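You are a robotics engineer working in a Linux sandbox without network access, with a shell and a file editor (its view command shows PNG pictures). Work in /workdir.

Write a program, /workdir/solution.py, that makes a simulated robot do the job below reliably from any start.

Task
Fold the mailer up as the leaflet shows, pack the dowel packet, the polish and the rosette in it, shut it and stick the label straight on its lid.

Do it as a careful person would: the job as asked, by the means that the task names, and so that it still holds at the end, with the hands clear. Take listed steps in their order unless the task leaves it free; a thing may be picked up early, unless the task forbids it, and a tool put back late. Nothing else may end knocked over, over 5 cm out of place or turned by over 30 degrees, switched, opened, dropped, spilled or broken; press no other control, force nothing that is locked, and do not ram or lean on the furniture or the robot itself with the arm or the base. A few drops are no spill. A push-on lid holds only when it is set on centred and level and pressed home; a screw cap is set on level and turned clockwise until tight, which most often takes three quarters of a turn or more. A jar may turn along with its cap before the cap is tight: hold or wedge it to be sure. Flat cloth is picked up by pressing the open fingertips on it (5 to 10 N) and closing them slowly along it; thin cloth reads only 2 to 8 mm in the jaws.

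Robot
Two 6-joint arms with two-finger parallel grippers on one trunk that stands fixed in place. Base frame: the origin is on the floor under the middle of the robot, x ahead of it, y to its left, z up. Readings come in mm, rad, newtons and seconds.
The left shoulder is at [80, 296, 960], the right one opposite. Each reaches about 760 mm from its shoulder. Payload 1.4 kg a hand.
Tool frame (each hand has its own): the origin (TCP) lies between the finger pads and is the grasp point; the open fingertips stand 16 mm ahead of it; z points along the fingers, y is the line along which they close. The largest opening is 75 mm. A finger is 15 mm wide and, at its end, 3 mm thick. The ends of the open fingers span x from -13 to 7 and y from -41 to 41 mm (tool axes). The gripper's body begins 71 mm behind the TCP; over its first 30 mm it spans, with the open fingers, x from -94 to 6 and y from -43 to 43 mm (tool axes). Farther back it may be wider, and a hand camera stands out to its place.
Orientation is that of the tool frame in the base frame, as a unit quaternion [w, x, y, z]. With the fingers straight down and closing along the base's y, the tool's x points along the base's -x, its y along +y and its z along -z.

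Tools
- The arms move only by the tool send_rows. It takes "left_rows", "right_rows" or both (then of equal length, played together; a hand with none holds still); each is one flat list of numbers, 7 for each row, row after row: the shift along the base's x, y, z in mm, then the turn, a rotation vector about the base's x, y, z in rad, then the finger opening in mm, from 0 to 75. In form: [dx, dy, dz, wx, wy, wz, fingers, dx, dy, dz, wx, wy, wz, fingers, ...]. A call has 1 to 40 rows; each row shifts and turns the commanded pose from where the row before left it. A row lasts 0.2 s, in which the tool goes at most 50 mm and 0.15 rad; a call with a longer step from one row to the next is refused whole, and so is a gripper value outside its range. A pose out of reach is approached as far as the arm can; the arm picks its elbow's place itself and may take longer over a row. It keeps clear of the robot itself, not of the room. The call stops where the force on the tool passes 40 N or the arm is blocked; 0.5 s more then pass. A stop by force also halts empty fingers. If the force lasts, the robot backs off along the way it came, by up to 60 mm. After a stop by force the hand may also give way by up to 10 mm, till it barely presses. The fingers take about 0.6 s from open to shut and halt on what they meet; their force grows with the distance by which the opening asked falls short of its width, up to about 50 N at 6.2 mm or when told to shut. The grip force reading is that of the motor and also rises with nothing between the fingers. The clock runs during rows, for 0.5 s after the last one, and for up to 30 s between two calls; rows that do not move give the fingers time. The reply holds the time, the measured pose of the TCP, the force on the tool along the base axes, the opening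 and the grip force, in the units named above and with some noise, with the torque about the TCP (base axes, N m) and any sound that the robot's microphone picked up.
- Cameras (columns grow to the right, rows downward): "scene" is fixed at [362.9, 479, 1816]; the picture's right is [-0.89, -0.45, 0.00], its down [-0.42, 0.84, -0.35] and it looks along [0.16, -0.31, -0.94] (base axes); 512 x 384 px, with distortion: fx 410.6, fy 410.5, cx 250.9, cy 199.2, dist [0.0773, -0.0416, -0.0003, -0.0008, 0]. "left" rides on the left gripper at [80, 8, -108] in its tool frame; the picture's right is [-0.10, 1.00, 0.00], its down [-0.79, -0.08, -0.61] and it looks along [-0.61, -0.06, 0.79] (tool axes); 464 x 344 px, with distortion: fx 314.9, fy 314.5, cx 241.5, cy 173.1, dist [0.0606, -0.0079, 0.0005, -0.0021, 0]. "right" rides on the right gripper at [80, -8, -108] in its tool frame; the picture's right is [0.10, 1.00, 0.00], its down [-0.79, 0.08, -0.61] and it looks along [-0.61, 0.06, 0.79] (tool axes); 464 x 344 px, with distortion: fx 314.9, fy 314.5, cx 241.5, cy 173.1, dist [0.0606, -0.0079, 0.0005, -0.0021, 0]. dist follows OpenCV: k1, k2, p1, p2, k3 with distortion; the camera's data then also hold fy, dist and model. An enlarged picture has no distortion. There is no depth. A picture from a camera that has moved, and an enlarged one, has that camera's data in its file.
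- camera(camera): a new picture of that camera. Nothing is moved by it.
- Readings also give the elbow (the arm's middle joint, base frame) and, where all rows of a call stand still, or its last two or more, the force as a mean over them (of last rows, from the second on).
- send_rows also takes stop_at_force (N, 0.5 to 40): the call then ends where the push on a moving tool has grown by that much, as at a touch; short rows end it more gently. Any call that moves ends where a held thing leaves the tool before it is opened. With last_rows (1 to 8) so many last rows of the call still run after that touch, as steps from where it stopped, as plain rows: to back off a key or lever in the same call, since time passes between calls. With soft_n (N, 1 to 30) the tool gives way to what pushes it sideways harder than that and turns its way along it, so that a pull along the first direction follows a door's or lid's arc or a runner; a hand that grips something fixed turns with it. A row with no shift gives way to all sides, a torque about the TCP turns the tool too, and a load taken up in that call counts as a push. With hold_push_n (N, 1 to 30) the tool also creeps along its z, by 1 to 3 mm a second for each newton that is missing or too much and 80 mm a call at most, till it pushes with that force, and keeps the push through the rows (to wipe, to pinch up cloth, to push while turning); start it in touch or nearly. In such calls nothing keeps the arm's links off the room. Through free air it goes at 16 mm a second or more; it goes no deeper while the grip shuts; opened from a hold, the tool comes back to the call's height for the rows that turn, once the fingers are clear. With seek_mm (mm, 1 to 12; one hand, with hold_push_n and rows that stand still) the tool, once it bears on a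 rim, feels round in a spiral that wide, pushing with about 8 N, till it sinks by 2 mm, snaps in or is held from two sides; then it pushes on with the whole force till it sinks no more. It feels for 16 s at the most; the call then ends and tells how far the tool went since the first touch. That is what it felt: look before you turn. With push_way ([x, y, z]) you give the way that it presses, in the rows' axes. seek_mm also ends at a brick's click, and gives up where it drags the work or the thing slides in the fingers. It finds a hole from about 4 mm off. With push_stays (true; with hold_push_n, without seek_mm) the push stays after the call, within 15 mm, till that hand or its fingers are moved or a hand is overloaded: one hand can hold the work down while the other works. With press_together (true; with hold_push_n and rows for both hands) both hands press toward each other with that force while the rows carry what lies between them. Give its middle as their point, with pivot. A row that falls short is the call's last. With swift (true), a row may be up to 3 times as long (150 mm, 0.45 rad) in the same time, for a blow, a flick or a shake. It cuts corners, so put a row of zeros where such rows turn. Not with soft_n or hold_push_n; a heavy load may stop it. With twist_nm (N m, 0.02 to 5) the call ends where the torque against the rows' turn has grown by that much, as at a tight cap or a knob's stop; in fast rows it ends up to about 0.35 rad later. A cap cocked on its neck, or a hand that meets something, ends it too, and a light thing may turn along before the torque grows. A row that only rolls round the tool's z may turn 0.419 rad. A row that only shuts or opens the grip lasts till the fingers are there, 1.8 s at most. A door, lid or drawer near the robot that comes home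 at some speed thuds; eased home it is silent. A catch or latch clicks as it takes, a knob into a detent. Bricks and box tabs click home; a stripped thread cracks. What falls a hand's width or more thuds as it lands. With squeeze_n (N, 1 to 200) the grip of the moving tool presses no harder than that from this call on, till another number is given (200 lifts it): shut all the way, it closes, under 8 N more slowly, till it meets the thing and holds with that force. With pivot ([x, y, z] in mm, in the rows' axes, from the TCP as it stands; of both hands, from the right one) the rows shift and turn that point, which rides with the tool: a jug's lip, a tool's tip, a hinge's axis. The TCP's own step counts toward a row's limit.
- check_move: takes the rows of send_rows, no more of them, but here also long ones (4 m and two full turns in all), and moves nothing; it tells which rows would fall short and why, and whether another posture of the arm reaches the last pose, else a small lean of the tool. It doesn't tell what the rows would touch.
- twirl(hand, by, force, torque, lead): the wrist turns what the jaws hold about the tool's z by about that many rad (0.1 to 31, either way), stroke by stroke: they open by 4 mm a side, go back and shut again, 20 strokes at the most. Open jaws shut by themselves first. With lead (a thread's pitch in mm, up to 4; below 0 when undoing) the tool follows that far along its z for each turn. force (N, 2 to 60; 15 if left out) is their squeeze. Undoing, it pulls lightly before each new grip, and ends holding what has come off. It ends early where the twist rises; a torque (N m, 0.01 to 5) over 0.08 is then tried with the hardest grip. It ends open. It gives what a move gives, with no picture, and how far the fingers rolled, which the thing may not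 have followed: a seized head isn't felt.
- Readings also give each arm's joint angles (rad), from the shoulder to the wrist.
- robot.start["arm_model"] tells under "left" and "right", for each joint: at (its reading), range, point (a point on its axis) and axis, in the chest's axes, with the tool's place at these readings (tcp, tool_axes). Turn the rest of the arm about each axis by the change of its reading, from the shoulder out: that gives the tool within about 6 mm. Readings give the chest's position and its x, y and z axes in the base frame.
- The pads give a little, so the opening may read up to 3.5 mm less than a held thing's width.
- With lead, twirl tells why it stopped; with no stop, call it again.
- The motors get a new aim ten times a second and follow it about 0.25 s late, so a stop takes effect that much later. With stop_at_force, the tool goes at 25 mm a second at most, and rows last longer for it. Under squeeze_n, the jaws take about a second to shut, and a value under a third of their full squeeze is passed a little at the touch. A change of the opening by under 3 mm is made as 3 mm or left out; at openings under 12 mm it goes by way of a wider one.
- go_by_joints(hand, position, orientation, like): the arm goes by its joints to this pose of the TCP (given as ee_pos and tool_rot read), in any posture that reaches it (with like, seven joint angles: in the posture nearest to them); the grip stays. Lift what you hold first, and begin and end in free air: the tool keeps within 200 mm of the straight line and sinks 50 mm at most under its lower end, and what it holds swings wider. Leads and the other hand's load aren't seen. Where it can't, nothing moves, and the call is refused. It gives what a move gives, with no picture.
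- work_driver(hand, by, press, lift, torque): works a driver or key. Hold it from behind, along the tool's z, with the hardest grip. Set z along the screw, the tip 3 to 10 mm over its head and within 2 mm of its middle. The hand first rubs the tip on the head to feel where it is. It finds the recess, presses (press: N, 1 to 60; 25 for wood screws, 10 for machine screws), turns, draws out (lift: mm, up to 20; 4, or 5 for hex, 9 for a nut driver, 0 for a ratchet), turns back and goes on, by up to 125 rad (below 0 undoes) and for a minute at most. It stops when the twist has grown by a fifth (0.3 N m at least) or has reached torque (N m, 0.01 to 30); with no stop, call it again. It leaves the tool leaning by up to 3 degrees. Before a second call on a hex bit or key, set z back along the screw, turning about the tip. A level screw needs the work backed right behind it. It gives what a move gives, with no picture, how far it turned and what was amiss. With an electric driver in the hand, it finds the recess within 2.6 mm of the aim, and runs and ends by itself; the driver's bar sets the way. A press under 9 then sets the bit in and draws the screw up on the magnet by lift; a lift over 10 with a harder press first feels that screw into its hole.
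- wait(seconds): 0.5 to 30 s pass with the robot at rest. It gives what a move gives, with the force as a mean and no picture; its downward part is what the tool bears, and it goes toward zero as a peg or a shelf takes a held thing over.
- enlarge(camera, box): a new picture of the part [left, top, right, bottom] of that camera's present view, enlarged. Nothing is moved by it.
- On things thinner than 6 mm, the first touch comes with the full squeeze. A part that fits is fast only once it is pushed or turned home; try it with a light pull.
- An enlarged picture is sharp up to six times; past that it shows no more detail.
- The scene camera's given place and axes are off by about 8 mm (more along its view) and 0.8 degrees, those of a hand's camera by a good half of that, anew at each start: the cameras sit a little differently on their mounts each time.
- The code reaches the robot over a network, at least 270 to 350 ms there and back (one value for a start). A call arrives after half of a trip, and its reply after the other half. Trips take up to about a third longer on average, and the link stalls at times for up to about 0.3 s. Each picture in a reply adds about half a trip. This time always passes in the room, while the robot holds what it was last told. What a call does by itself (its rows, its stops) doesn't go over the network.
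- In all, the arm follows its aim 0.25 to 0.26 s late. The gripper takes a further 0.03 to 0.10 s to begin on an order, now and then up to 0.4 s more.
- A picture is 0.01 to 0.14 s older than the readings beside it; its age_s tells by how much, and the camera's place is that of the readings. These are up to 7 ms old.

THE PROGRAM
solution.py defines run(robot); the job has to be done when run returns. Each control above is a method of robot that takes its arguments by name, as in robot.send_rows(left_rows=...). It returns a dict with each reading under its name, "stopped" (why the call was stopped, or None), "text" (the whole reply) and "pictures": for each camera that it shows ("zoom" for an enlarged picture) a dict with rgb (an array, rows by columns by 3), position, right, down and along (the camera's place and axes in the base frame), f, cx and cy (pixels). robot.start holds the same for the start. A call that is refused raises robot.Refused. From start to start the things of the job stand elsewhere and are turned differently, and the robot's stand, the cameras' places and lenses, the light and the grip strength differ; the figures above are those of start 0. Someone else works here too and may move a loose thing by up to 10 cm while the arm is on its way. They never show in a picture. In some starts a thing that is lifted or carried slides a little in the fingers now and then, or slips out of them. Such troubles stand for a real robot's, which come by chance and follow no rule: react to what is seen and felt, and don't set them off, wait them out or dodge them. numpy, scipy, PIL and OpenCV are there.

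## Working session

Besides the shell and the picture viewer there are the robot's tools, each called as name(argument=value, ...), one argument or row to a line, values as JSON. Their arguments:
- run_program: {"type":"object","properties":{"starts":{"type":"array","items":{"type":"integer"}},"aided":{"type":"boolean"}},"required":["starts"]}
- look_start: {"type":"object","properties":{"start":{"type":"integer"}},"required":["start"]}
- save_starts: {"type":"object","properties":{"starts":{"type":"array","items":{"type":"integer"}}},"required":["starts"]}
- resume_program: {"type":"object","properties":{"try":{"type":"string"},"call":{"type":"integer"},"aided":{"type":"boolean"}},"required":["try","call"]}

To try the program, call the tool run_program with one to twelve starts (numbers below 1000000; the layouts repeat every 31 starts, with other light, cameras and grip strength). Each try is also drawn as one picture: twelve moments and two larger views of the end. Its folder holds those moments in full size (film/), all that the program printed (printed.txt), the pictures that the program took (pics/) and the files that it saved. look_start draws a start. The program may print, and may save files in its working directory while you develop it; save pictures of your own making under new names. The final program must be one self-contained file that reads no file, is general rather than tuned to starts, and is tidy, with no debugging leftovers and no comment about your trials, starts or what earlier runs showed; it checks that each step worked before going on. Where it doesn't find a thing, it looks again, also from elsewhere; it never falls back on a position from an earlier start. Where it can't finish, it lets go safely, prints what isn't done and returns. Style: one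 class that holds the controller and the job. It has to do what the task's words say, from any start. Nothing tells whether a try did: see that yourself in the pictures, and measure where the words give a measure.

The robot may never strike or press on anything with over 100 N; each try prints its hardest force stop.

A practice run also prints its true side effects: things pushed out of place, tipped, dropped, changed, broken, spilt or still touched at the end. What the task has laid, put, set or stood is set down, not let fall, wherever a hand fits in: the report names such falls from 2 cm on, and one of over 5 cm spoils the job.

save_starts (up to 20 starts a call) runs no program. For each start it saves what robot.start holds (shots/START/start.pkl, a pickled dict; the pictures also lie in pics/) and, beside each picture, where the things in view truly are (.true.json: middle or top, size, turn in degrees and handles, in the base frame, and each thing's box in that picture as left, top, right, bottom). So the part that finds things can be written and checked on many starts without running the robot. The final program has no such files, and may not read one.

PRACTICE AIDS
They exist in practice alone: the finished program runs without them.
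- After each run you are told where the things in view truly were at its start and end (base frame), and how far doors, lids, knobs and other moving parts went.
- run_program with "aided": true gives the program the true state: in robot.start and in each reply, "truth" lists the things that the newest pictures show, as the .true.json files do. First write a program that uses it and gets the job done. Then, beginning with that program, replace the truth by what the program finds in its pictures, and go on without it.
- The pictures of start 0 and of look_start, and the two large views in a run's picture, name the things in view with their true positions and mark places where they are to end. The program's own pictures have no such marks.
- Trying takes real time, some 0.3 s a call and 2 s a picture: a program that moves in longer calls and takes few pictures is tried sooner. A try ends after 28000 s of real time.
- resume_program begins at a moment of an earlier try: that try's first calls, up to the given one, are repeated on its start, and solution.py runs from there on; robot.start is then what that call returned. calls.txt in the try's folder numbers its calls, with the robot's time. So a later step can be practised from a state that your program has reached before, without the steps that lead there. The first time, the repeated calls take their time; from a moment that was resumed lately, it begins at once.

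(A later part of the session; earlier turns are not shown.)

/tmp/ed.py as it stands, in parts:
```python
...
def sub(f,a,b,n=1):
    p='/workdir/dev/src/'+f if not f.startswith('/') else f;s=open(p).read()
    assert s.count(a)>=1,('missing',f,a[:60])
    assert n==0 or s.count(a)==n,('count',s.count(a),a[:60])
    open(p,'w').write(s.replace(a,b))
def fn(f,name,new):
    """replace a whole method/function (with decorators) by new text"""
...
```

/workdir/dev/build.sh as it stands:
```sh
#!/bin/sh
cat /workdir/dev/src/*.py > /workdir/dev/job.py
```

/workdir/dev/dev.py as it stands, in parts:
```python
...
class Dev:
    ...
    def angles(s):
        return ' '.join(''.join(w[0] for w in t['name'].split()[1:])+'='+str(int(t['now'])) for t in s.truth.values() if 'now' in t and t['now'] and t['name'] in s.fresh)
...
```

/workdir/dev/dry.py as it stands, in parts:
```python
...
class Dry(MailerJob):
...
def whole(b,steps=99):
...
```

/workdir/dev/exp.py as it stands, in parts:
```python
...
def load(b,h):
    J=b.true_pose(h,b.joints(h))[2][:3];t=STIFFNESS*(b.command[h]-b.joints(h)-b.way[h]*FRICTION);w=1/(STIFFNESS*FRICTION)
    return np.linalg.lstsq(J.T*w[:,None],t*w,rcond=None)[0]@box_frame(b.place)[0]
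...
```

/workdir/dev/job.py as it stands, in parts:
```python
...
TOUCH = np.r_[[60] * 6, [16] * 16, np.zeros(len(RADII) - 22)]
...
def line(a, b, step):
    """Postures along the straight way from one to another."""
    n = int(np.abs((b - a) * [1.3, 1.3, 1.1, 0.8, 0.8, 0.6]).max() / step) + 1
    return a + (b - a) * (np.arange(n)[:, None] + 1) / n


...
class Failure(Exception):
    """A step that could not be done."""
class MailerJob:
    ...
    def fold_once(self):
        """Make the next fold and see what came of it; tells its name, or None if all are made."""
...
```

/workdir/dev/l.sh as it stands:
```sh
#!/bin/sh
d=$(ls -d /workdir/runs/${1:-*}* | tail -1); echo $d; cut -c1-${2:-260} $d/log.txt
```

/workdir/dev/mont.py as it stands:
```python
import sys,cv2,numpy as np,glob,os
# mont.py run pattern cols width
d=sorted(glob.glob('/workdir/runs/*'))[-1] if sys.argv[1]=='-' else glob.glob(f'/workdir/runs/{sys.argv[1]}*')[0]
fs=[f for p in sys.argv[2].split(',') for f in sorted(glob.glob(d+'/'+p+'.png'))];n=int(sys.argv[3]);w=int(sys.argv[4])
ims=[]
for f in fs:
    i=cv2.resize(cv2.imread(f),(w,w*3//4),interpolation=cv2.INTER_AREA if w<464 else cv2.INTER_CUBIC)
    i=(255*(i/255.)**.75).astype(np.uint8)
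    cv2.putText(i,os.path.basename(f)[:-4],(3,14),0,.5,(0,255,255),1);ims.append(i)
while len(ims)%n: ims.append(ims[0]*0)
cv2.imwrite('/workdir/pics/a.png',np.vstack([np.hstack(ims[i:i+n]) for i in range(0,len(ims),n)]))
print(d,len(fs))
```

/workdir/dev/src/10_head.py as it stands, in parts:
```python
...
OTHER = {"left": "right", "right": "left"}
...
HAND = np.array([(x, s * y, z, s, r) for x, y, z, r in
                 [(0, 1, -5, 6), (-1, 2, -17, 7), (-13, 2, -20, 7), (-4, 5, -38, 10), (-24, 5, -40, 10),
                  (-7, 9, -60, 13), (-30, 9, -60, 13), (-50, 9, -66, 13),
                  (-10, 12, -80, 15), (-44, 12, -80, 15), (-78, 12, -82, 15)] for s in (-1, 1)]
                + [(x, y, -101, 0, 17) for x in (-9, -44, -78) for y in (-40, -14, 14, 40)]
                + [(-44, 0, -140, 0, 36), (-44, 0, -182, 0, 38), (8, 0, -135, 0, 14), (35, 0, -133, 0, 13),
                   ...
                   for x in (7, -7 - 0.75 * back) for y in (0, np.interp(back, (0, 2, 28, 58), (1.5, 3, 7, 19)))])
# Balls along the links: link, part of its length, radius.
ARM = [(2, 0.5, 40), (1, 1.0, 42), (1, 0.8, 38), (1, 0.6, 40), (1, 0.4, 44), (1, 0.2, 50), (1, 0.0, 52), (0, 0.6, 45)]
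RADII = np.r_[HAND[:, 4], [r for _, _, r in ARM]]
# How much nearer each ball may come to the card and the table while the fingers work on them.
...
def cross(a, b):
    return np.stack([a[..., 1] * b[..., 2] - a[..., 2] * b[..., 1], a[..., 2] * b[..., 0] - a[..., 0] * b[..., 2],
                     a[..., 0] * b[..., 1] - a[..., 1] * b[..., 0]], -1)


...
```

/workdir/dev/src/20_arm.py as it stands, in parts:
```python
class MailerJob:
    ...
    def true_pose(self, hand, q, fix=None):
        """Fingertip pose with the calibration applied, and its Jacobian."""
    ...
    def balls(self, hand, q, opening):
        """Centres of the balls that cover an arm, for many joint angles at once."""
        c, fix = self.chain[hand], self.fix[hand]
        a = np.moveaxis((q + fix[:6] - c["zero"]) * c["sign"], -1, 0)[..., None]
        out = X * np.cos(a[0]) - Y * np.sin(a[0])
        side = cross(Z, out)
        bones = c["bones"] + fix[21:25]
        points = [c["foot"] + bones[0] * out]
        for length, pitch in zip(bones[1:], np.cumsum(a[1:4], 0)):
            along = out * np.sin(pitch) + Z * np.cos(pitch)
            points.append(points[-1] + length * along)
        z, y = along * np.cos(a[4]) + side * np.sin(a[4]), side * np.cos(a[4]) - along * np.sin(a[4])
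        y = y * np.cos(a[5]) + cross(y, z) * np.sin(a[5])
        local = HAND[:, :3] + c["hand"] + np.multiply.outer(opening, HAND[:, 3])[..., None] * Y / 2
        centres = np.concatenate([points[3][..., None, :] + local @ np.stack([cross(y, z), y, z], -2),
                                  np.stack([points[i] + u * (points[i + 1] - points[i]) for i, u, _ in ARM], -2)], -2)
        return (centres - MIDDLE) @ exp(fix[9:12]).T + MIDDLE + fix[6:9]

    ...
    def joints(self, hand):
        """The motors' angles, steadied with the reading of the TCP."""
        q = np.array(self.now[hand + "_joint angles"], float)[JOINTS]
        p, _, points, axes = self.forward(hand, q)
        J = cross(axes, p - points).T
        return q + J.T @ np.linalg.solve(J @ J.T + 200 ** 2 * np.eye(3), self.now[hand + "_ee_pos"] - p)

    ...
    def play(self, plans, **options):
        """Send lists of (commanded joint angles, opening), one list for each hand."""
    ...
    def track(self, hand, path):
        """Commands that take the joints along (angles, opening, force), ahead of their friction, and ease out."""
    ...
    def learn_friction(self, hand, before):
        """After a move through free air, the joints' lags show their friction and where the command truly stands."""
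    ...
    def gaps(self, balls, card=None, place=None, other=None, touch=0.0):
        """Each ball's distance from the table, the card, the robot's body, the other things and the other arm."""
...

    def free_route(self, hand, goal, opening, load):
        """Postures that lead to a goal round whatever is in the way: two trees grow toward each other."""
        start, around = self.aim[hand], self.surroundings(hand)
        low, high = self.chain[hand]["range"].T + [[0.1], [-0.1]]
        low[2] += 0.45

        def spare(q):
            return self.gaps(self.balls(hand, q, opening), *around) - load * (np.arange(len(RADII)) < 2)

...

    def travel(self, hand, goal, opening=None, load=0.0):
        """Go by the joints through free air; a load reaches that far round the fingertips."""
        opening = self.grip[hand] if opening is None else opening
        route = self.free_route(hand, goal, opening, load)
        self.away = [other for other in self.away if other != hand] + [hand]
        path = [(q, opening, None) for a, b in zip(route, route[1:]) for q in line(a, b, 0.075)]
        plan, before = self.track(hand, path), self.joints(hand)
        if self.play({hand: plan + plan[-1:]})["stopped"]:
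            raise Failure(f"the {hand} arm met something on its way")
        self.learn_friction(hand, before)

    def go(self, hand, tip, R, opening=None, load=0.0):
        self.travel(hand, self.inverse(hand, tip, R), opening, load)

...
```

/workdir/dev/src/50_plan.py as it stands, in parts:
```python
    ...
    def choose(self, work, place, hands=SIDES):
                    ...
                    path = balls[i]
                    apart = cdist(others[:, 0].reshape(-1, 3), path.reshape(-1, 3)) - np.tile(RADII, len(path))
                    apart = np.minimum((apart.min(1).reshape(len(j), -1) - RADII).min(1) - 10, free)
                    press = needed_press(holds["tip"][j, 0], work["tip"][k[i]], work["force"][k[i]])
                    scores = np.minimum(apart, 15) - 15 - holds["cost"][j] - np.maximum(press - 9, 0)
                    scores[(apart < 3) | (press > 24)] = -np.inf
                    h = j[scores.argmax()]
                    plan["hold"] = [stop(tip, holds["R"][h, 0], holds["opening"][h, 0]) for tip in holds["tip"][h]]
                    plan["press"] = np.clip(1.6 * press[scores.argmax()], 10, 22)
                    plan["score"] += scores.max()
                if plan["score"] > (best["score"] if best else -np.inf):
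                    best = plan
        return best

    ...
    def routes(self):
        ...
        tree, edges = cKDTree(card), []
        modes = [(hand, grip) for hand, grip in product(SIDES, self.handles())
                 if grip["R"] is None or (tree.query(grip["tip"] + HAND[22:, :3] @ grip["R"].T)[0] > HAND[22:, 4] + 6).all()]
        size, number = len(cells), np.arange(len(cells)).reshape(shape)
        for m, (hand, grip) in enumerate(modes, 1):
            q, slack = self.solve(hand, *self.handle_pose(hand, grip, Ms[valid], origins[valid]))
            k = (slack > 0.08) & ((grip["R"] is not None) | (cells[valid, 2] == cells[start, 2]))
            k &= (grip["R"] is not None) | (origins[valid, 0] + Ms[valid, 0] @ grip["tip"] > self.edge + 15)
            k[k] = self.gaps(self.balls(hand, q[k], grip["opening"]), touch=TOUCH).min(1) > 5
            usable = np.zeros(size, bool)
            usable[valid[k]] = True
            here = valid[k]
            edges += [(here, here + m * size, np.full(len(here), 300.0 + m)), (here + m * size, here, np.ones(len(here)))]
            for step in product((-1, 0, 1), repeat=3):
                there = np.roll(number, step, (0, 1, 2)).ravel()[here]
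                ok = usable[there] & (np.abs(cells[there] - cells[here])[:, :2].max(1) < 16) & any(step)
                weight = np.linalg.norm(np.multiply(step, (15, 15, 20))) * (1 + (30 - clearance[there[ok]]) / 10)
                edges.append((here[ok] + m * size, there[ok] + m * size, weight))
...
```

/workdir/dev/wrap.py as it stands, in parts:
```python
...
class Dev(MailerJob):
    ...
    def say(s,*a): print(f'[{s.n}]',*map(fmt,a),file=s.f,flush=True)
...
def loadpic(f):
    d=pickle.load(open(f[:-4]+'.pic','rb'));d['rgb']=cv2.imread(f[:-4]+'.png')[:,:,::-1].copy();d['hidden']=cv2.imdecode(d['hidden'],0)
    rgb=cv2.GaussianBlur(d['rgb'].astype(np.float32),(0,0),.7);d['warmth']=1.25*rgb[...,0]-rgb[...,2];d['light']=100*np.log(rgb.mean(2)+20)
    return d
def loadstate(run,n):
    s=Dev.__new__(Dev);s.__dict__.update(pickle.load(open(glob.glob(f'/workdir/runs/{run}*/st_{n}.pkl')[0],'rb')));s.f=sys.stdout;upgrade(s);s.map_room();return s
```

View /workdir/pics/a.png

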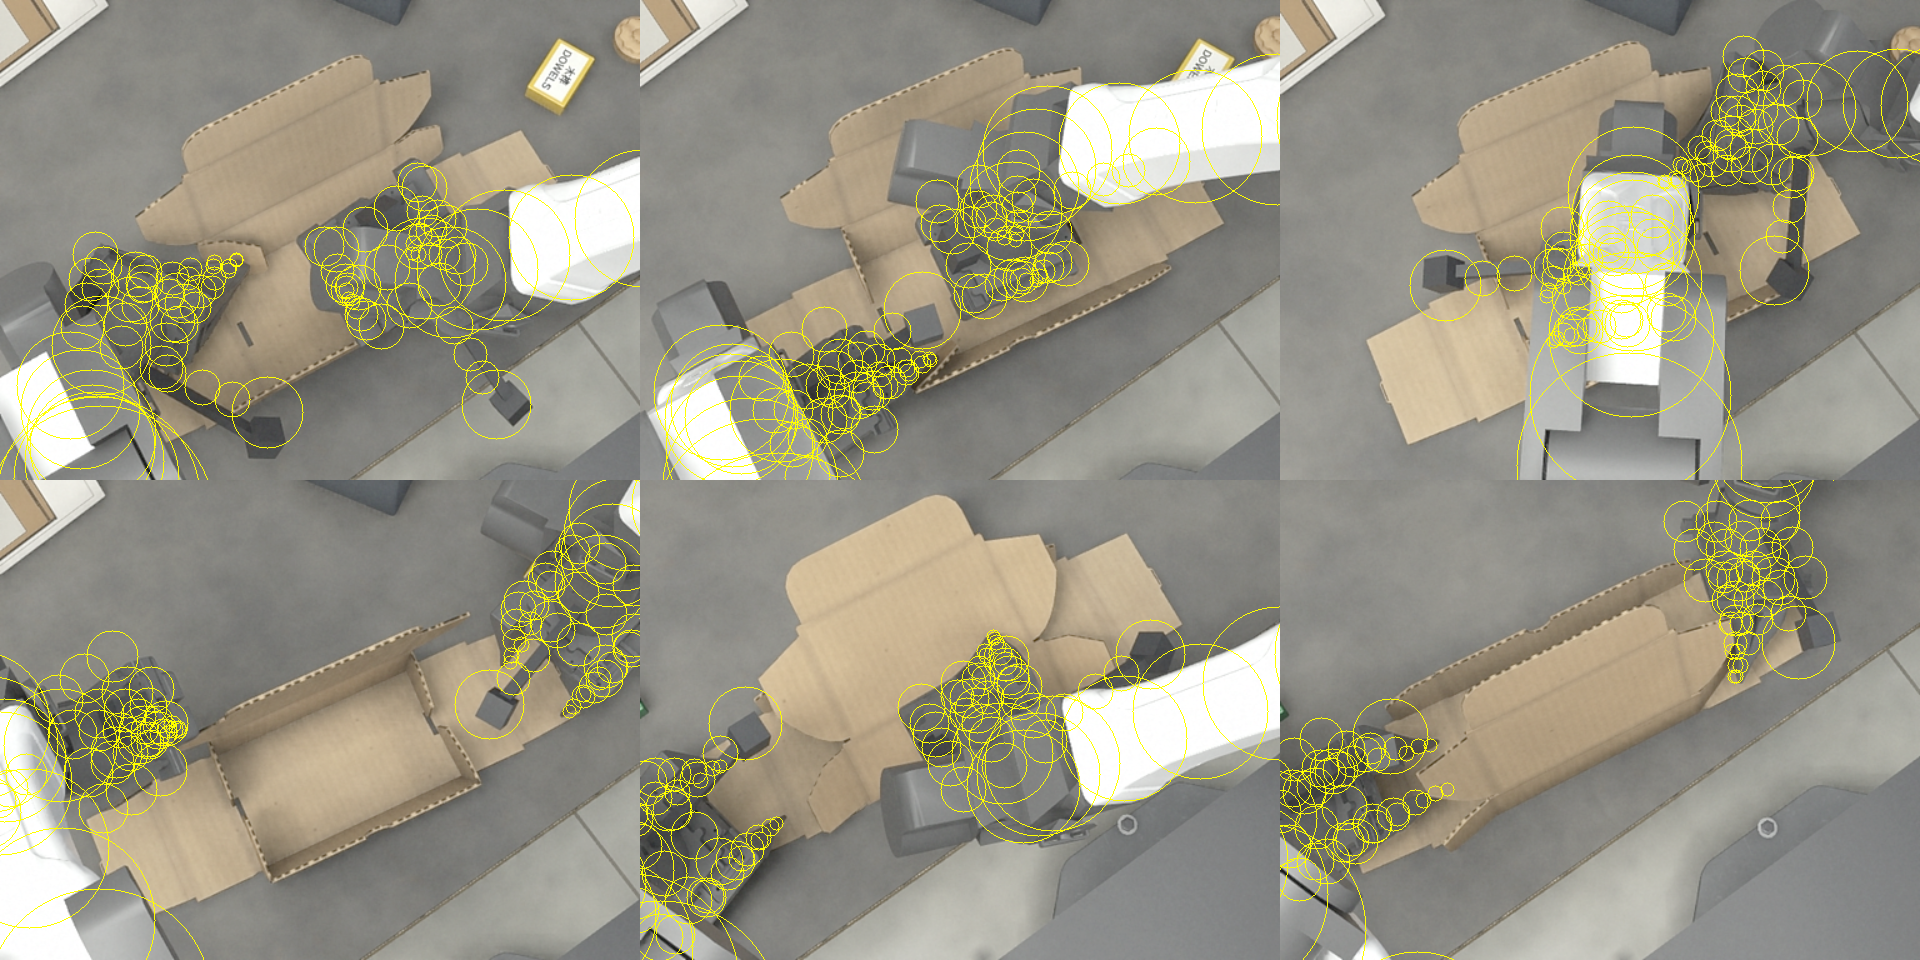

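```bash
cd /workdir/dev; ls /tmp/*.py | head -50; ls -t /tmp/*.py | head -3; cat $(ls -t /tmp/*.py | head -2); python3 -c "
import pickle
d=pickle.load(open('/workdir/runs/054_start0/guard.pkl','rb'))
for x in d[:6]: print(x[0],x[3])
s=pickle.load(open('/workdir/shots/0/start.pkl','rb'));print(s['arm_model']['left'])"
```

```text
/tmp/a1.py
/tmp/d1.py
/tmp/d2.py
/tmp/e1.py
/tmp/e2.py
/tmp/ed.py
/tmp/t.py
/tmp/t2.py
/tmp/t3.py
/tmp/t4.py
/tmp/t5.py
/tmp/t6.py
/tmp/t7.py
/tmp/t8.py
/tmp/v1.py
/tmp/d2.py
/tmp/e1.py
/tmp/d1.py
import sys,re; sys.path.insert(0,'/workdir/dev')
from dry import *
b=loadstate('053',641);ims=[]
for f in ['053_start20/p0529s','053_start20/p0530s','053_start20/p0556s','053_start20/p0582s','053_start20/p0629s','052_start20/p0544s','052_start20/p0603s']:
    if not os.path.exists(f'/workdir/runs/{f}.pic'): continue
    p=loadpic(f'/workdir/runs/{f}.pic');im=p['rgb'][:,:,::-1].copy();im=(255*(im/255.)**.6).astype(np.uint8);im=cv2.resize(im,None,fx=1.25,fy=1.25)
    for h in SIDES:
        d=(b.balls(h,p['poses'][h][3],p['poses'][h][2])-p['at'])@p['R']
        for pt,r in zip(d,RADII): cv2.circle(im,tuple((1.25*pixel(pt,p)).astype(int).tolist()),int(1.25*p['f']*r/pt[2]),(0,255,255),1)
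    ims.append(im)
sheet(ims,3)
from ed import *
sub('20_arm.py','''.max(1)[:, None], 25) for end, gap in ends]''','''.max(1)[:, None], margin) for end, gap in ends]''')
sub('20_arm.py','''        for i in range(900):
''','''        for i in range(900):
            margin = np.interp(i, (100, 500), (25, 11))
''')
left every row is in reach
right every row is in reach
left every row is in reach
right every row is in reach
left every row is in reach
right every row is in reach
{'at': [0.19949, 0.11798, 0.0, 1.67377, 1.34582, 1.56783, 0.19251], 'range': [[-2.58309, 3.01942], [-1.53589, 2.05949], [0.0, 0.0], [0.03491, 3.05433], [-1.53589, 1.53589], [0.03491, 3.10669], [-2.05949, 2.05949]], 'point': [[60.0, 300.0, -40.9], [79.6, 296.0, 0.0], [79.6, 296.0, 0.0], [110.1, 289.8, 262.2], [357.3, 239.9, 267.0], [396.3, 232.0, 193.2], [357.7, 239.7, 157.7]], 'axis': [[0.0, 0.0, -1.0], [0.1982, 0.9802, 0.0], [0.0, 0.0, 0.0], [0.1982, 0.9802, 0.0], [0.1982, 0.9802, 0.0], [0.9802, -0.1982, 0.004], [-0.0033, 0.0037, 1.0]], 'slides': [False, False, False, False, False, False, False], 'tcp': [314.1, 239.5, 26.6], 'tool_axes': [[-1.0, 0.007, -0.0034], [0.007, 1.0, -0.0037], [0.0033, -0.0037, -1.0]]}
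```

```bash
cd /workdir/dev; cat ed.py; cat > /tmp/e1.py <<'E'
from ed import *
sub('10_head.py','''# Balls along the links: link, part of its length, radius.
ARM = [(2, 0.5, 40), (1, 1.0, 42), (1, 0.8, 38), (1, 0.6, 40), (1, 0.4, 44), (1, 0.2, 50), (1, 0.0, 52), (0, 0.6, 45)]
RADII = np.r_[HAND[:, 4], [r for _, _, r in ARM]]''','''# Balls along the links: link, part of its length, offset toward the wrist's motor, radius.
ARM = [(2, 1.0, 64, 40), (2, 0.5, 14, 42), (1, 1.0, 0, 44), (1, 0.8, 0, 38), (1, 0.6, 0, 40), (1, 0.4, 0, 44),
       (1, 0.2, 0, 50), (1, 0.0, 0, 52), (0, 0.6, 0, 45)]
RADII = np.r_[HAND[:, 4], [ball[3] for ball in ARM]]''')
sub('20_arm.py','''        centres = np.concatenate([points[3][..., None, :] + local @ np.stack([cross(y, z), y, z], -2),
                                  np.stack([points[i] + u * (points[i + 1] - points[i]) for i, u, _ in ARM], -2)], -2)''','''        links = [points[i] + u * (points[i + 1] - points[i]) + off * cross(along, side) for i, u, off, _ in ARM]
        centres = np.concatenate([points[3][..., None, :] + local @ np.stack([cross(y, z), y, z], -2),
                                  np.stack(links, -2)], -2)''')
E
PYTHONPATH=. python3 /tmp/e1.py; sh build.sh; python3 /tmp/d2.py
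cat > /tmp/t.py <<'E'
import sys,re; sys.path.insert(0,'/workdir/dev')
from dry import *
b=loadstate('054',2);D=pickle.load(open('/workdir/runs/054_start0/guard.pkl','rb'))
out=[];free=[]
for A,pa,pb,t in D:
    B=OTHER[A];Ba=b.balls(A,pa[-1],30.);Bb=b.balls(B,pb,np.full(len(pb),30.))
    G=(cdist(Bb.reshape(-1,3),Ba)-RADII).reshape(len(pb),len(RADII),-1)-RADII[:,None]
    g=G.min((1,2));m=re.search(r'rows? (\d+)',t)
    if 'other arm' in t and m:
        i=int(m.group(1))-1;k=np.unravel_index(G[i].argmin(),G[i].shape);out.append((g[i],g[i-1],k,i))
    elif 'other arm' not in t: free.append(g.min())
print(len(out),len(free),np.percentile(free,[0,10,50,90]))
print([t for *_,t in D if 'other' in t][:2])
out.sort(key=lambda o:-o[0])
for o in out[:25]: print(round(o[0]),round(o[1]),o[3],[(HAND[k].tolist() if k<len(HAND) else ARM[k-len(HAND)]) for k in o[2]])
print(np.percentile([o[0] for o in out],[10,25,50,75,90,95]))
E
python3 /tmp/t.py
```

```text
import re
def sub(f,a,b,n=1):
    p='/workdir/dev/src/'+f if not f.startswith('/') else f;s=open(p).read()
    assert s.count(a)>=1,('missing',f,a[:60])
    assert n==0 or s.count(a)==n,('count',s.count(a),a[:60])
    open(p,'w').write(s.replace(a,b))
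def fn(f,name,new):
    """replace a whole method/function (with decorators) by new text"""
    p='/workdir/dev/src/'+f;s=open(p).read()
    m=re.search(r'^( *)(@staticmethod\n *)?def '+name+r'\(',s,re.M);assert m,name
    ind=m.group(1);rest=s[m.end():]
    e=re.search(r'\n+(?='+(ind+r'(def |@|# -)' if ind else r'\S')+')',rest)
    end=m.end()+(e.start() if e else len(rest.rstrip('\n')))
    if not new.strip(): s=s[:m.start()].rstrip('\n')+s[end:]
    else: s=s[:m.start()]+new.strip('\n')+s[end:]
    open(p,'w').write(s)
def add(f,new):
    p='/workdir/dev/src/'+f;s=open(p).read() if __import__('os').path.exists(p) else ''
    open(p,'w').write(s.rstrip('\n')+('\n\n' if s else '\n')+new.strip('\n')+'\n')
84 176 [-23.80773017  -7.07598222  -1.70032568   9.91860261]
['right hand would fall short: row 32, 33, 34, 35, 36, 37, 38, 39, 40 (row 32: the arm would meet the other arm; short by 3.0 mm and 0.017 rad; another posture of the arm reaches the last pose)', 'right hand would fall short: row 40 (row 40: the arm would meet the other arm; short by 9.0 mm and 0.035 rad; another posture of the arm reaches the last pose)']
22 26 30 [[-78.0, 40.0, -101.0, 0.0, 17.0], (2, 1.0, 64, 40)]
18 23 23 [[-4.0, -5.0, -38.0, -1.0, 10.0], (2, 1.0, 64, 40)]
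17 20 32 [[-78.0, -40.0, -101.0, 0.0, 17.0], (1, 1.0, 0, 44)]
13 17 35 [(1, 0.8, 0, 38), (2, 1.0, 64, 40)]
10 14 34 [[-30.0, 9.0, -60.0, 1.0, 13.0], (2, 1.0, 64, 40)]
9 12 36 [(1, 0.6, 0, 40), (2, 1.0, 64, 40)]
7 11 36 [(1, 0.4, 0, 44), (2, 1.0, 64, 40)]
7 11 37 [[-44.0, 0.0, -182.0, 0.0, 38.0], [-50.0, -9.0, -66.0, -1.0, 13.0]]
5 8 35 [[0.0, 1.0, -5.0, 1.0, 6.0], [-9.0, -40.0, -101.0, 0.0, 17.0]]
4 7 39 [[-44.0, 0.0, -182.0, 0.0, 38.0], [-78.0, -12.0, -82.0, -1.0, 15.0]]
3 6 38 [(2, 1.0, 64, 40), (2, 1.0, 64, 40)]
3 8 34 [(1, 0.2, 0, 50), (2, 1.0, 64, 40)]
3 6 30 [[-78.0, -14.0, -101.0, 0.0, 17.0], (2, 1.0, 64, 40)]
3 7 26 [[-44.0, -40.0, -101.0, 0.0, 17.0], (2, 1.0, 64, 40)]
2 7 32 [(1, 0.8, 0, 38), (2, 1.0, 64, 40)]
2 13 22 [(2, 1.0, 64, 40), [-78.0, 40.0, -101.0, 0.0, 17.0]]
1 5 38 [[-24.0, 5.0, -40.0, 1.0, 10.0], [-9.0, -40.0, -101.0, 0.0, 17.0]]
1 7 29 [(2, 1.0, 64, 40), (2, 0.5, 14, 42)]
1 6 38 [(2, 1.0, 64, 40), [-9.0, 40.0, -101.0, 0.0, 17.0]]
1 6 38 [(1, 1.0, 0, 44), (2, 1.0, 64, 40)]
1 6 27 [(2, 0.5, 14, 42), (2, 1.0, 64, 40)]
0 4 34 [(2, 0.5, 14, 42), (2, 1.0, 64, 40)]
0 4 37 [(1, 1.0, 0, 44), (1, 1.0, 0, 44)]
-1 6 30 [[-78.0, 40.0, -101.0, 0.0, 17.0], (2, 1.0, 64, 40)]
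-1 4 34 [(2, 0.5, 14, 42), (2, 1.0, 64, 40)]
[-1.68992080e+01 -9.72588923e+00 -5.26508726e+00  3.21403117e-03
  4.68653873e+00  9.64062893e+00]
```

View /workdir/pics/a.png

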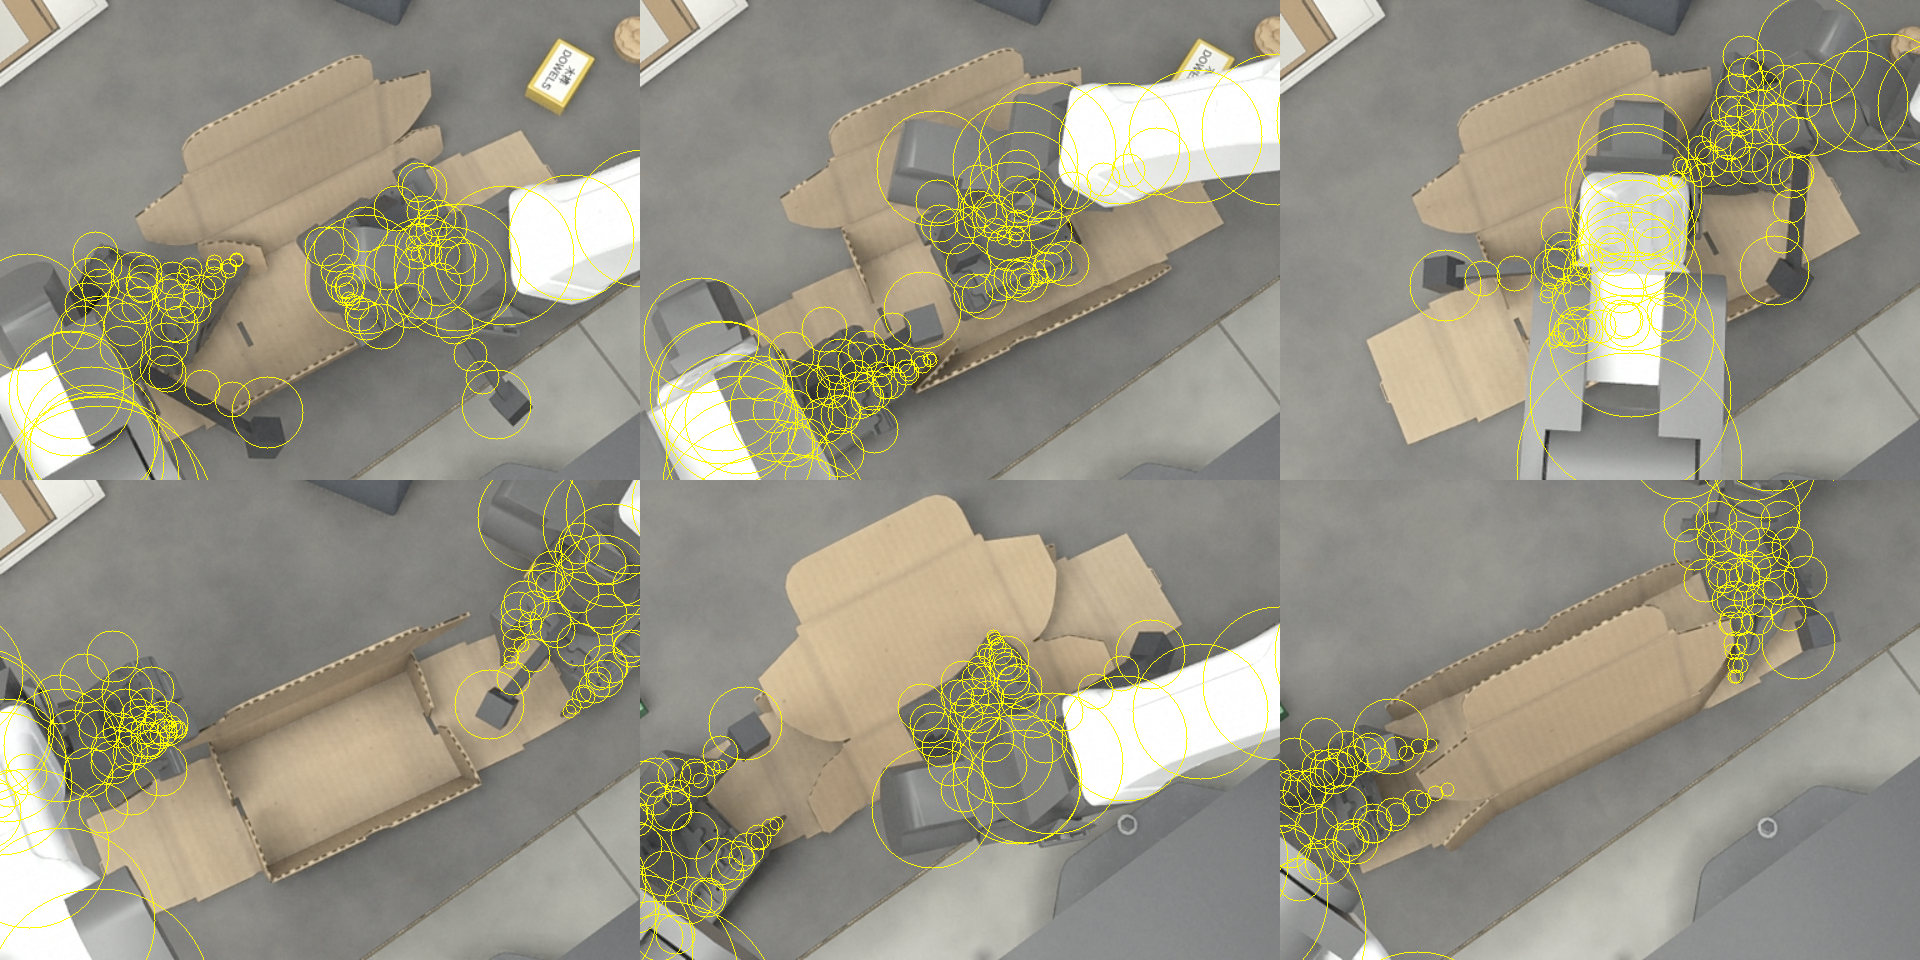

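```bash
cd /workdir/dev; cat > /tmp/e1.py <<'E'
from ed import *
fn('20_arm.py','travel','''
    def travel(self, hand, goal, opening=None, load=0.0):
        """Go by the joints through free air; a load reaches that far round the fingertips."""
        opening = self.grip[hand] if opening is None else opening
        for margin in (25, 45, 60):
            route = self.free_route(hand, goal, opening, load, margin)
            self.away = [other for other in self.away if other != hand] + [hand]
            path = [(q, opening, None) for a, b in zip(route, route[1:]) for q in line(a, b, 0.075)]
            plan, before = self.track(hand, path), self.joints(hand)
            if not self.play({hand: plan + plan[-1:]})["stopped"]:
                return self.learn_friction(hand, before)
        raise Failure(f"the {hand} arm met something on its way")
''')
sub('20_arm.py','def free_route(self, hand, goal, opening, load):','def free_route(self, hand, goal, opening, load, wanted):')
sub('20_arm.py','margin = np.interp(i, (100, 500), (25, 11))','margin = np.interp(i, (100, 500), (wanted, 11))')
sub('50_plan.py','''            k[k] = self.gaps(self.balls(hand, q[k], grip["opening"]), touch=TOUCH).min(1) > 5
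''','''            balls = self.balls(hand, q[k], grip["opening"])
            wrist = (balls[:, len(HAND):][:, :3] - origins[valid[k], None]) @ Ms[valid[k]]
            k[k] = (self.gaps(balls, touch=TOUCH).min(1) > 5) & (tree.query(wrist, distance_upper_bound=52)[0] > 52).all(1)
''')
sub('50_plan.py','np.clip(1.6 * press[scores.argmax()], 10, 22)','np.clip(1.7 * press[scores.argmax()], 15, 22)')
E
PYTHONPATH=. python3 /tmp/e1.py; sh build.sh; cat > /tmp/d1.py <<'E'
import sys; sys.path.insert(0,'/workdir/dev')
from dry import *
b=Dry(loadstate('053',635),quiet=False)
whole(b,12)
b=Dry(loadstate('051',504),quiet=True);b.angles.update({'back wall':84})
whole(b,12)
E
python3 /tmp/d1.py
```

```text
    fold set the front wall upright 10.9
    plan right (0.0, 30, (45, 45), 0, -1) 10.9 [-120.3, -8.4, 6.6] [0.5, -0.2, -0.9] [-0.4, -0.9, 0.0] 62.0 15.0
  stfwu:r 11    fold lift the left outer wall 6.1
    plan left (3.0, -27, 24, -1) 6.1 [23.1, -11.1, 6.4] [-0.5, 0.2, -0.9] [0.1, -0.9, -0.3] 0.0 18.4
  ltlow:l 6    fold roll the left outer wall -1.4
    plan left (3.0, 0, 45, 45, -1) -1.4 [38.6, 2.9, 7.2] [-0.5, 0.3, -0.8] [-0.1, -1.0, -0.3] 0.0 15.0
  rtlow:l -1    fold lift the right outer wall 1.4
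    plan right (3.0, 27, -24, 1) 1.4 [3.5, 1.7, 7.8] [0.1, 0.7, -0.7] [-1.0, 0.1, 0.0] 36.0 20.6
  ltrow:r 1    fold roll the right outer wall None
    best 49.1 1 120
    target [357.5, 103.8, -69.6] ('left', 5, array([357.47002728, 103.80940782, -69.57860871]))
 FAIL the left hand cannot reach [323.  49. 796.] Traceback (most recent call last):
  File "/workdir/dev/dry.py", line 33, in whole
    legs=b.legs;name=b.fold_once()
                     ~~~~~~~~~~~^^
  File "/workdir/dev/job.py", line 1781, in fold_once
    plan = self.relocate(works)
  File "/workdir/dev/job.py", line 1755, in relocate
    self.slide(*leg)
    ~~~~~~~~~~^^^^^^
  File "/workdir/dev/dry.py", line 26, in slide
    def slide(s,*a): s.legs+=1;super().slide(*a)
                               ~~~~~~~~~~~~~^^^^
  File "/workdir/dev/job.py", line 1699, in slide
    self.move(hand, (tip - 45 * R[:, 2],))
    ~~~~~~~~~^^^^^^^^^^^^^^^^^^^^^^^^^^^^^
  File "/workdir/dev/job.py", line 629, in move
    return self.move_both({hand: stops}, step, exact, rest, **options)
           ~~~~~~~~~~~~~~^^^^^^^^^^^^^^^^^^^^^^^^^^^^^^^^^^^^^^^^^^^^^
  File "/workdir/dev/job.py", line 634, in move_both
    paths = {hand: self.trace(hand, way, step) for hand, way in stops.items()}
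                   ~~~~~~~~~~^^^^^^^^^^^^^^^^^
  File "/workdir/dev/job.py", line 623, in trace
    q = self.inverse(hand, p0 + (p1 - p0) * u, exp(spin * u) @ R0, q)
  File "/workdir/dev/job.py", line 514, in inverse
    raise Failure(f"the {hand} hand cannot reach {np.round(tip)}")
job.Failure: the left hand cannot reach [323.  49. 796.]
  | 302s cpu 18
  titlbe:l 8  titlfe:l 14  titrbe:r 4  titrfe:r 14  stbwu:l 12  stfwu:r 11  ltlow:l 6  rtlow:l 2  ltrow:r 6 FAIL the left hand cannot reach [361.  67. 807.] ['fold_once', 'relocate', 'slide', 'slide', 'move', 'move_both', 'trace', 'inverse']  | 653s cpu 29
```

```bash
cd /workdir; cat > solution.py <<'E'
import sys; sys.path.insert(0,'/workdir/dev')
from exp import *
def run(robot):
    b=Dev(robot,('053',635))
    try:
        for i in range(3):
            b.watching=i==2
            b.fold_once()
    except Exception: b.say(traceback.format_exc())
E
```

```text
(no output)
```

resume_program(
  try="053_start20",
  call=635,
  aided=true,
)

```text
start 20: the program ran to its end; ended at 1764 s after 19 calls; force stops 0; side effects: sp mailer left side is still touched; picture: runs/055_start20/film.png
truly, at the start (base frame, mm): mailer middle [453.0, 93.0, 741.0], turned -108.0 degrees; dowel packet middle [427.0, -198.0, 750.0], turned 113.0 degrees; mailer inside top [456.0, 92.0, 743.0], turned -108.0 degrees; polish middle [323.0, -365.0, 749.0], turned -75.0 degrees; rosette middle [418.0, -281.0, 749.0], turned 3.0 degrees; label middle [587.0, -159.0, 815.0], turned -59.0 degrees; mailer right front ear middle [346.0, 10.0, 741.0], turned to -0.0 degrees (shut 90.0, open 0.0); mailer front wall middle [378.0, 117.0, 741.0], turned to 0.0 degrees (shut 90.0, open 0.0); mailer right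 outer wall middle [416.0, -21.0, 741.0], turned to -0.0 degrees (shut 90.0, open 0.0); mailer right wall top middle [407.0, -49.0, 741.0], turned to -0.0 degrees (shut 90.0, open 0.0); mailer right inner wall middle [398.0, -77.0, 741.0], turned to 0.0 degrees (shut 90.0, open 0.0); mailer left front ear middle [413.0, 224.0, 741.0], turned to -0.0 degrees (shut 90.0, open 0.0); mailer right back ear middle [492.0, -37.0, 741.0], turned to 0.0 degrees (shut 90.0, open 0.0); mailer back wall middle [527.0, 70.0, 741.0], turned to -0.0 degrees (shut 90.0, open 0.0); mailer left outer wall middle [489.0, 208.0, 741.0], turned to -0.0 degrees (shut 90.0, open 0.0); label feeder middle [624.0, -137.0, 777.0], turned -59.0 degrees
truly, at the end (base frame, mm): mailer middle [388.0, 61.0, 742.0], turned -99.0 degrees; dowel packet middle [427.0, -198.0, 750.0], turned 113.0 degrees; mailer inside top [392.0, 60.0, 743.0], turned -99.0 degrees; polish middle [323.0, -365.0, 749.0], turned -75.0 degrees; rosette middle [418.0, -281.0, 749.0], turned 3.0 degrees; label middle [587.0, -159.0, 815.0], turned -59.0 degrees; mailer left outer wall middle [406.0, 179.0, 741.0], turned to -0.0 degrees (shut 90.0, open 0.0); mailer left wall top middle [411.0, 209.0, 741.0], turned to 0.3 degrees (shut 90.0, open 0.0); mailer left back ear middle [431.0, 145.0, 767.0], turned to 88.7 degrees (shut 90.0, open 0.0); mailer left inner wall middle [415.0, 237.0, 742.0], turned to 0.1 degrees (shut 90.0, open 0.0); mailer left front ear middle [361.0, 155.0, 773.0], turned to 92.4 degrees (shut 90.0, open 0.0); mailer front wall middle [327.0, 70.0, 766.0], turned to 66.4 degrees (shut 90.0, open 0.0); mailer left lid wing middle [447.0, 154.0, 844.0], turned to 0.6 degrees (shut 90.0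, open 0.0); mailer right front ear middle [334.0, -20.0, 773.0], turned to 94.2 degrees (shut 90.0, open 0.0); mailer back wall middle [440.0, 53.0, 768.0], turned to 88.4 degrees (shut 90.0, open 0.0); mailer lid middle [432.0, 54.0, 844.0], turned to 11.0 degrees (shut 90.0, open 0.0)
truly, parts that move: mailer right front ear turns from 90 (shut) to 0 (open) degrees: -0 at the start, -0.9 to 166.2 on the way, 94.2 at the end; mailer front wall turns from 90 (shut) to 0 (open) degrees: 0 at the start, 0 to 94.7 on the way, 66.4 at the end; mailer right outer wall turns from 90 (shut) to 0 (open) degrees: -0 at the start, -0 to 0.1 on the way, -0 at the end; mailer right wall top turns from 90 (shut) to 0 (open) degrees: -0 at the start, -0 to -0 on the way, -0 at the end; mailer right inner wall turns from 90 (shut) to 0 (open) degrees: 0 at the start, -0.2 to 0.1 on the way, 0.1 at the end; mailer left front ear turns from 90 (shut) to 0 (open) degrees: -0 at the start, -0.9 to 162.7 on the way, 92.4 at the end; mailer right back ear turns from 90 (shut) to 0 (open) degrees: 0 at the start, -13.3 to 164.8 on the way, 93.3 at the end; mailer back wall turns from 90 (shut) to 0 (open) degrees: -0 at the start, -0 to 91.7 on the way, 88.4 at the end
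```

```bash
cd /workdir; sh dev/l.sh; python3 dev/mont.py - 'p*' 3 480
```

```text
/workdir/runs/055_start20
[635] fold set the front wall upright 10.9
[635] plan right (0.0, 30, (45, 45), 0, -1) 10.9 [-120.3, -8.4, 6.6] [0.5, -0.2, -0.9] [-0.4, -0.9, 0.0] 62.0 15.0
[637] refine left [-0.7, 3.5, 0.7] 99.3 133
[639] hold l tipM [-124.6, -7.3, 4.3] err [-4.3, 1.1, -2.3] rerr 1.1 F [-0.9, 1.7, 18.2] g 61.7
[641] TEXT right hand out of reach, approached as far as the arm can: row 7 (row 7: the arm would meet the other arm; short by 6.0 mm and 0.017 rad)
[643] refine right [1.8, -0.2, -1.6] 62.6 112
[644] TEXT right hand out of reach, approached as far as the arm can: row 1 (row 1: the arm would meet the other arm; short by 10.0 mm and 0.035 rad)
[645] [67] plan [0.  0.1 0. ] extra [0. 0. 0.] r tipM [-28.4, -70.2, 50.6] err [1.6, 0.0, 14.5] rerr 0.4 F [0.1, -0.8, 3.4] g 0.0
[646] [74] plan [0.  0.4 0.1] extra [-0.8  1.2 -2.7] r tipM [-28.4, -62.2, 52.4] err [1.6, 3.4, 14.2] rerr 0.6 F [3.7, -0.9, 5.3] g 0.0
[647] [83] plan [0.  1.  0.1] extra [-0.8  0.9 -2.8] r tipM [-28.4, -52.7, 53.8] err [1.6, 6.5, 13.7] rerr 0.9 F [2.5, -1.4, 4.1] g 0.0
[648] [93] plan [ 0.   1.6 -0.1] extra [-0.8  0.5 -2.9] r tipM [-30.1, -45.7, 51.4] err [-0.1, 6.3, 10.6] rerr 1.7 F [0.4, -1.1, 3.4] g 0.0
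[649] [93] plan [ 0.   1.6 -0.1] extra [-0.7  0.  -2.9] r tipM [-29.6, -42.8, 51.3] err [0.4, 9.2, 10.5] rerr 1.8 F [-0.1, -1.4, 5.6] g 0.0
[650] peek rfe=94 fw=90 lfe=92 bw=88 lwt=0 liw=0 lbe=88 lw=0 l=11 | in ([392.0, 60.0, 743.0], -99.0)
[651] TEXT right hand out of reach, approached as far as the arm can: row 7 (row 7: the arm would meet the other arm; short by 20.0 mm and 0.017 rad)
[652] TEXT right hand out of reach, approached as far as the arm can: row 1 (row 1: the arm would meet the other arm; short by 16.0 mm and 0.017 rad)
[653] TEXT right hand out of reach, approached as far as the arm can: row 1 (row 1: the arm would meet the other arm; short by 12.0 mm and 0.035 rad)
[654] TEXT right hand out of reach, approached as far as the arm can: row 1 (row 1: the arm would meet the other arm; short by 15.0 mm and 0.017 rad)
[654] Traceback (most recent call last):
  File "solution.py", line 8, in run
    b.fold_once()
    ~~~~~~~~~~~^^
  File "/workdir/dev/job.py", line 1783, in fold_once
    self.carry_out(plan, action)
    ~~~~~~~~~~~~~~^^^^^^^^^^^^^^
  File "/workdir/dev/job.py", line 1668, in carry_out
    self.park(hand)
    ~~~~~~~~~^^^^^^
  File "/workdir/dev/job.py", line 744, in park
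    self.go(hand, self.chain[hand]["foot"] + 270 * out, turn(Z, heading(out)) @ DOWN)
    ~~~~~~~^^^^^^^^^^^^^^^^^^^^^^^^^^^^^^^^^^^^^^^^^^^^^^^^^^^^^^^^^^^^^^^^^^^^^^^^^^
  File "/workdir/dev/job.py", line 738, in go
    self.travel(hand, self.inverse(hand, tip, R), opening, load)
    ~~~~~~~~~~~^^^^^^^^^^^^^^^^^^^^^^^^^^^^^^^^^^^^^^^^^^^^^^^^^
  File "/workdir/dev/job.py", line 735, in travel
    raise Failure(f"the {hand} arm met something on its way")
job.Failure: the right arm met something on its way

/workdir/runs/055_start20 3
```

View /workdir/pics/a.png

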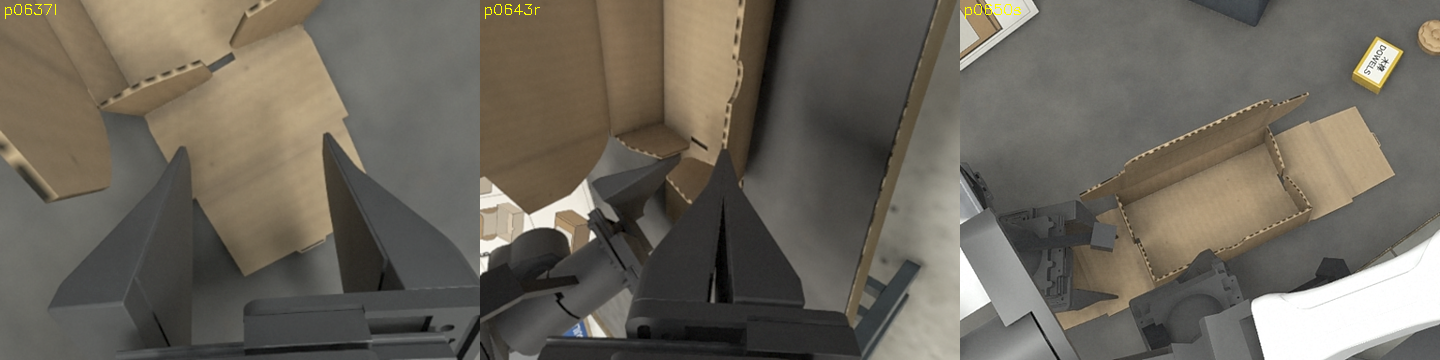

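```bash
cd /workdir; cat > /tmp/t.py <<'E'
import sys,re; sys.path.insert(0,'/workdir/dev')
from dry import *
b=loadstate('053',635)
def gap(qs,ws):
    B={h:b.balls(h,qs[h],ws[h]) for h in SIDES};G=cdist(B['left'],B['right'])-RADII-RADII[:,None];k=np.unravel_index(G.argmin(),G.shape)
    return G.min().round(1),[(HAND[k].tolist() if k<len(HAND) else ARM[k-len(HAND)]) for k in k],B['left'][k[0]].round(),B['right'][k[1]].round()
for f in ('p0643r','p0650s'):
    p=loadpic(f'/workdir/runs/055_start20/{f}.pic');qs={h:p['poses'][h][3] for h in SIDES};ws={h:p['poses'][h][2] for h in SIDES}
    fix=b.fix;print(gap(qs,ws));b.fix={h:0*fix[h] for h in SIDES};print('  raw',gap(qs,ws))
    b.fix=fix;q=qs['left'];J=b.true_pose('left',q)[2][:3];qs['left']=q+J.T@(-15*Z)/STIFFNESS;b.fix={h:0*fix[h] for h in SIDES};print('  raw cmd',gap(qs,ws));b.fix=fix
print({h:b.fix[h].round(3) for h in SIDES})
E
python3 /tmp/t.py; ls runs/055_start20 runs/055_start20/film
```

```text
(np.float64(41.0), [(0, 0.6, 0, 45), (2, 1.0, 64, 40)], array([ 203.,  293., 1050.]), array([194., 230., 941.]))
  raw (np.float64(33.2), [(0, 0.6, 0, 45), (2, 1.0, 64, 40)], array([ 212.,  299., 1048.]), array([167., 236., 959.]))
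  raw cmd (np.float64(29.3), [(0, 0.6, 0, 45), (2, 1.0, 64, 40)], array([ 217.,  299., 1040.]), array([167., 236., 959.]))
(np.float64(26.6), [[84.0, 0.0, -127.0, 0.0, 26.0], [-78.0, -40.0, -101.0, 0.0, 17.0]], array([390., 174., 899.]), array([321., 178., 895.]))
  raw (np.float64(37.5), [(0, 0.6, 0, 45), (2, 1.0, 64, 40)], array([ 212.,  299., 1048.]), array([224., 225., 951.]))
  raw cmd (np.float64(30.7), [(0, 0.6, 0, 45), (2, 1.0, 64, 40)], array([ 217.,  299., 1040.]), array([224., 225., 951.]))
{'left': array([ 4.000e-03, -3.000e-03,  7.000e-03, -2.900e-02,  1.000e-03,
       -1.030e-01, -1.052e+00, -5.760e+00,  5.130e+00,  0.000e+00,
       -1.400e-02,  0.000e+00, -1.090e+00, -2.690e+00, -2.027e+00,
       -2.000e-03,  7.000e-03,  1.100e-02,  0.000e+00,  0.000e+00,
       -5.000e-03, -3.099e+00, -2.910e-01, -2.067e+00,  7.960e-01]), 'right': array([-2.5000e-02,  2.7000e-02,  2.0000e-03,  8.4000e-02, -1.1000e-02,
       -6.5000e-02,  2.1393e+01,  7.0540e+00,  8.4790e+00, -4.0000e-03,
       -2.4000e-02, -1.0000e-03,  5.2700e+00,  2.2530e+00, -5.3620e+00,
        1.0000e-03,  2.0000e-03, -4.0000e-03, -1.0000e-03,  0.0000e+00,
        6.0000e-03, -2.8460e+00, -2.2840e+00, -1.0000e-01, -2.0130e+00])}
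runs/055_start20:
calls.txt
film
film.png
log.txt
p0637l.pic
p0637l.png
p0643r.pic
p0643r.png
p0650s.pic
p0650s.png
pics
printed.txt
solution.py

runs/055_start20/film:
00_1338s.png
01_1409s.png
02_1409s.png
03_1486s.png
04_1486s.png
05_1573s.png
06_1573s.png
07_1660s.png
08_1660s.png
09_1749s.png
10_1749s.png
11_1764s.png
```

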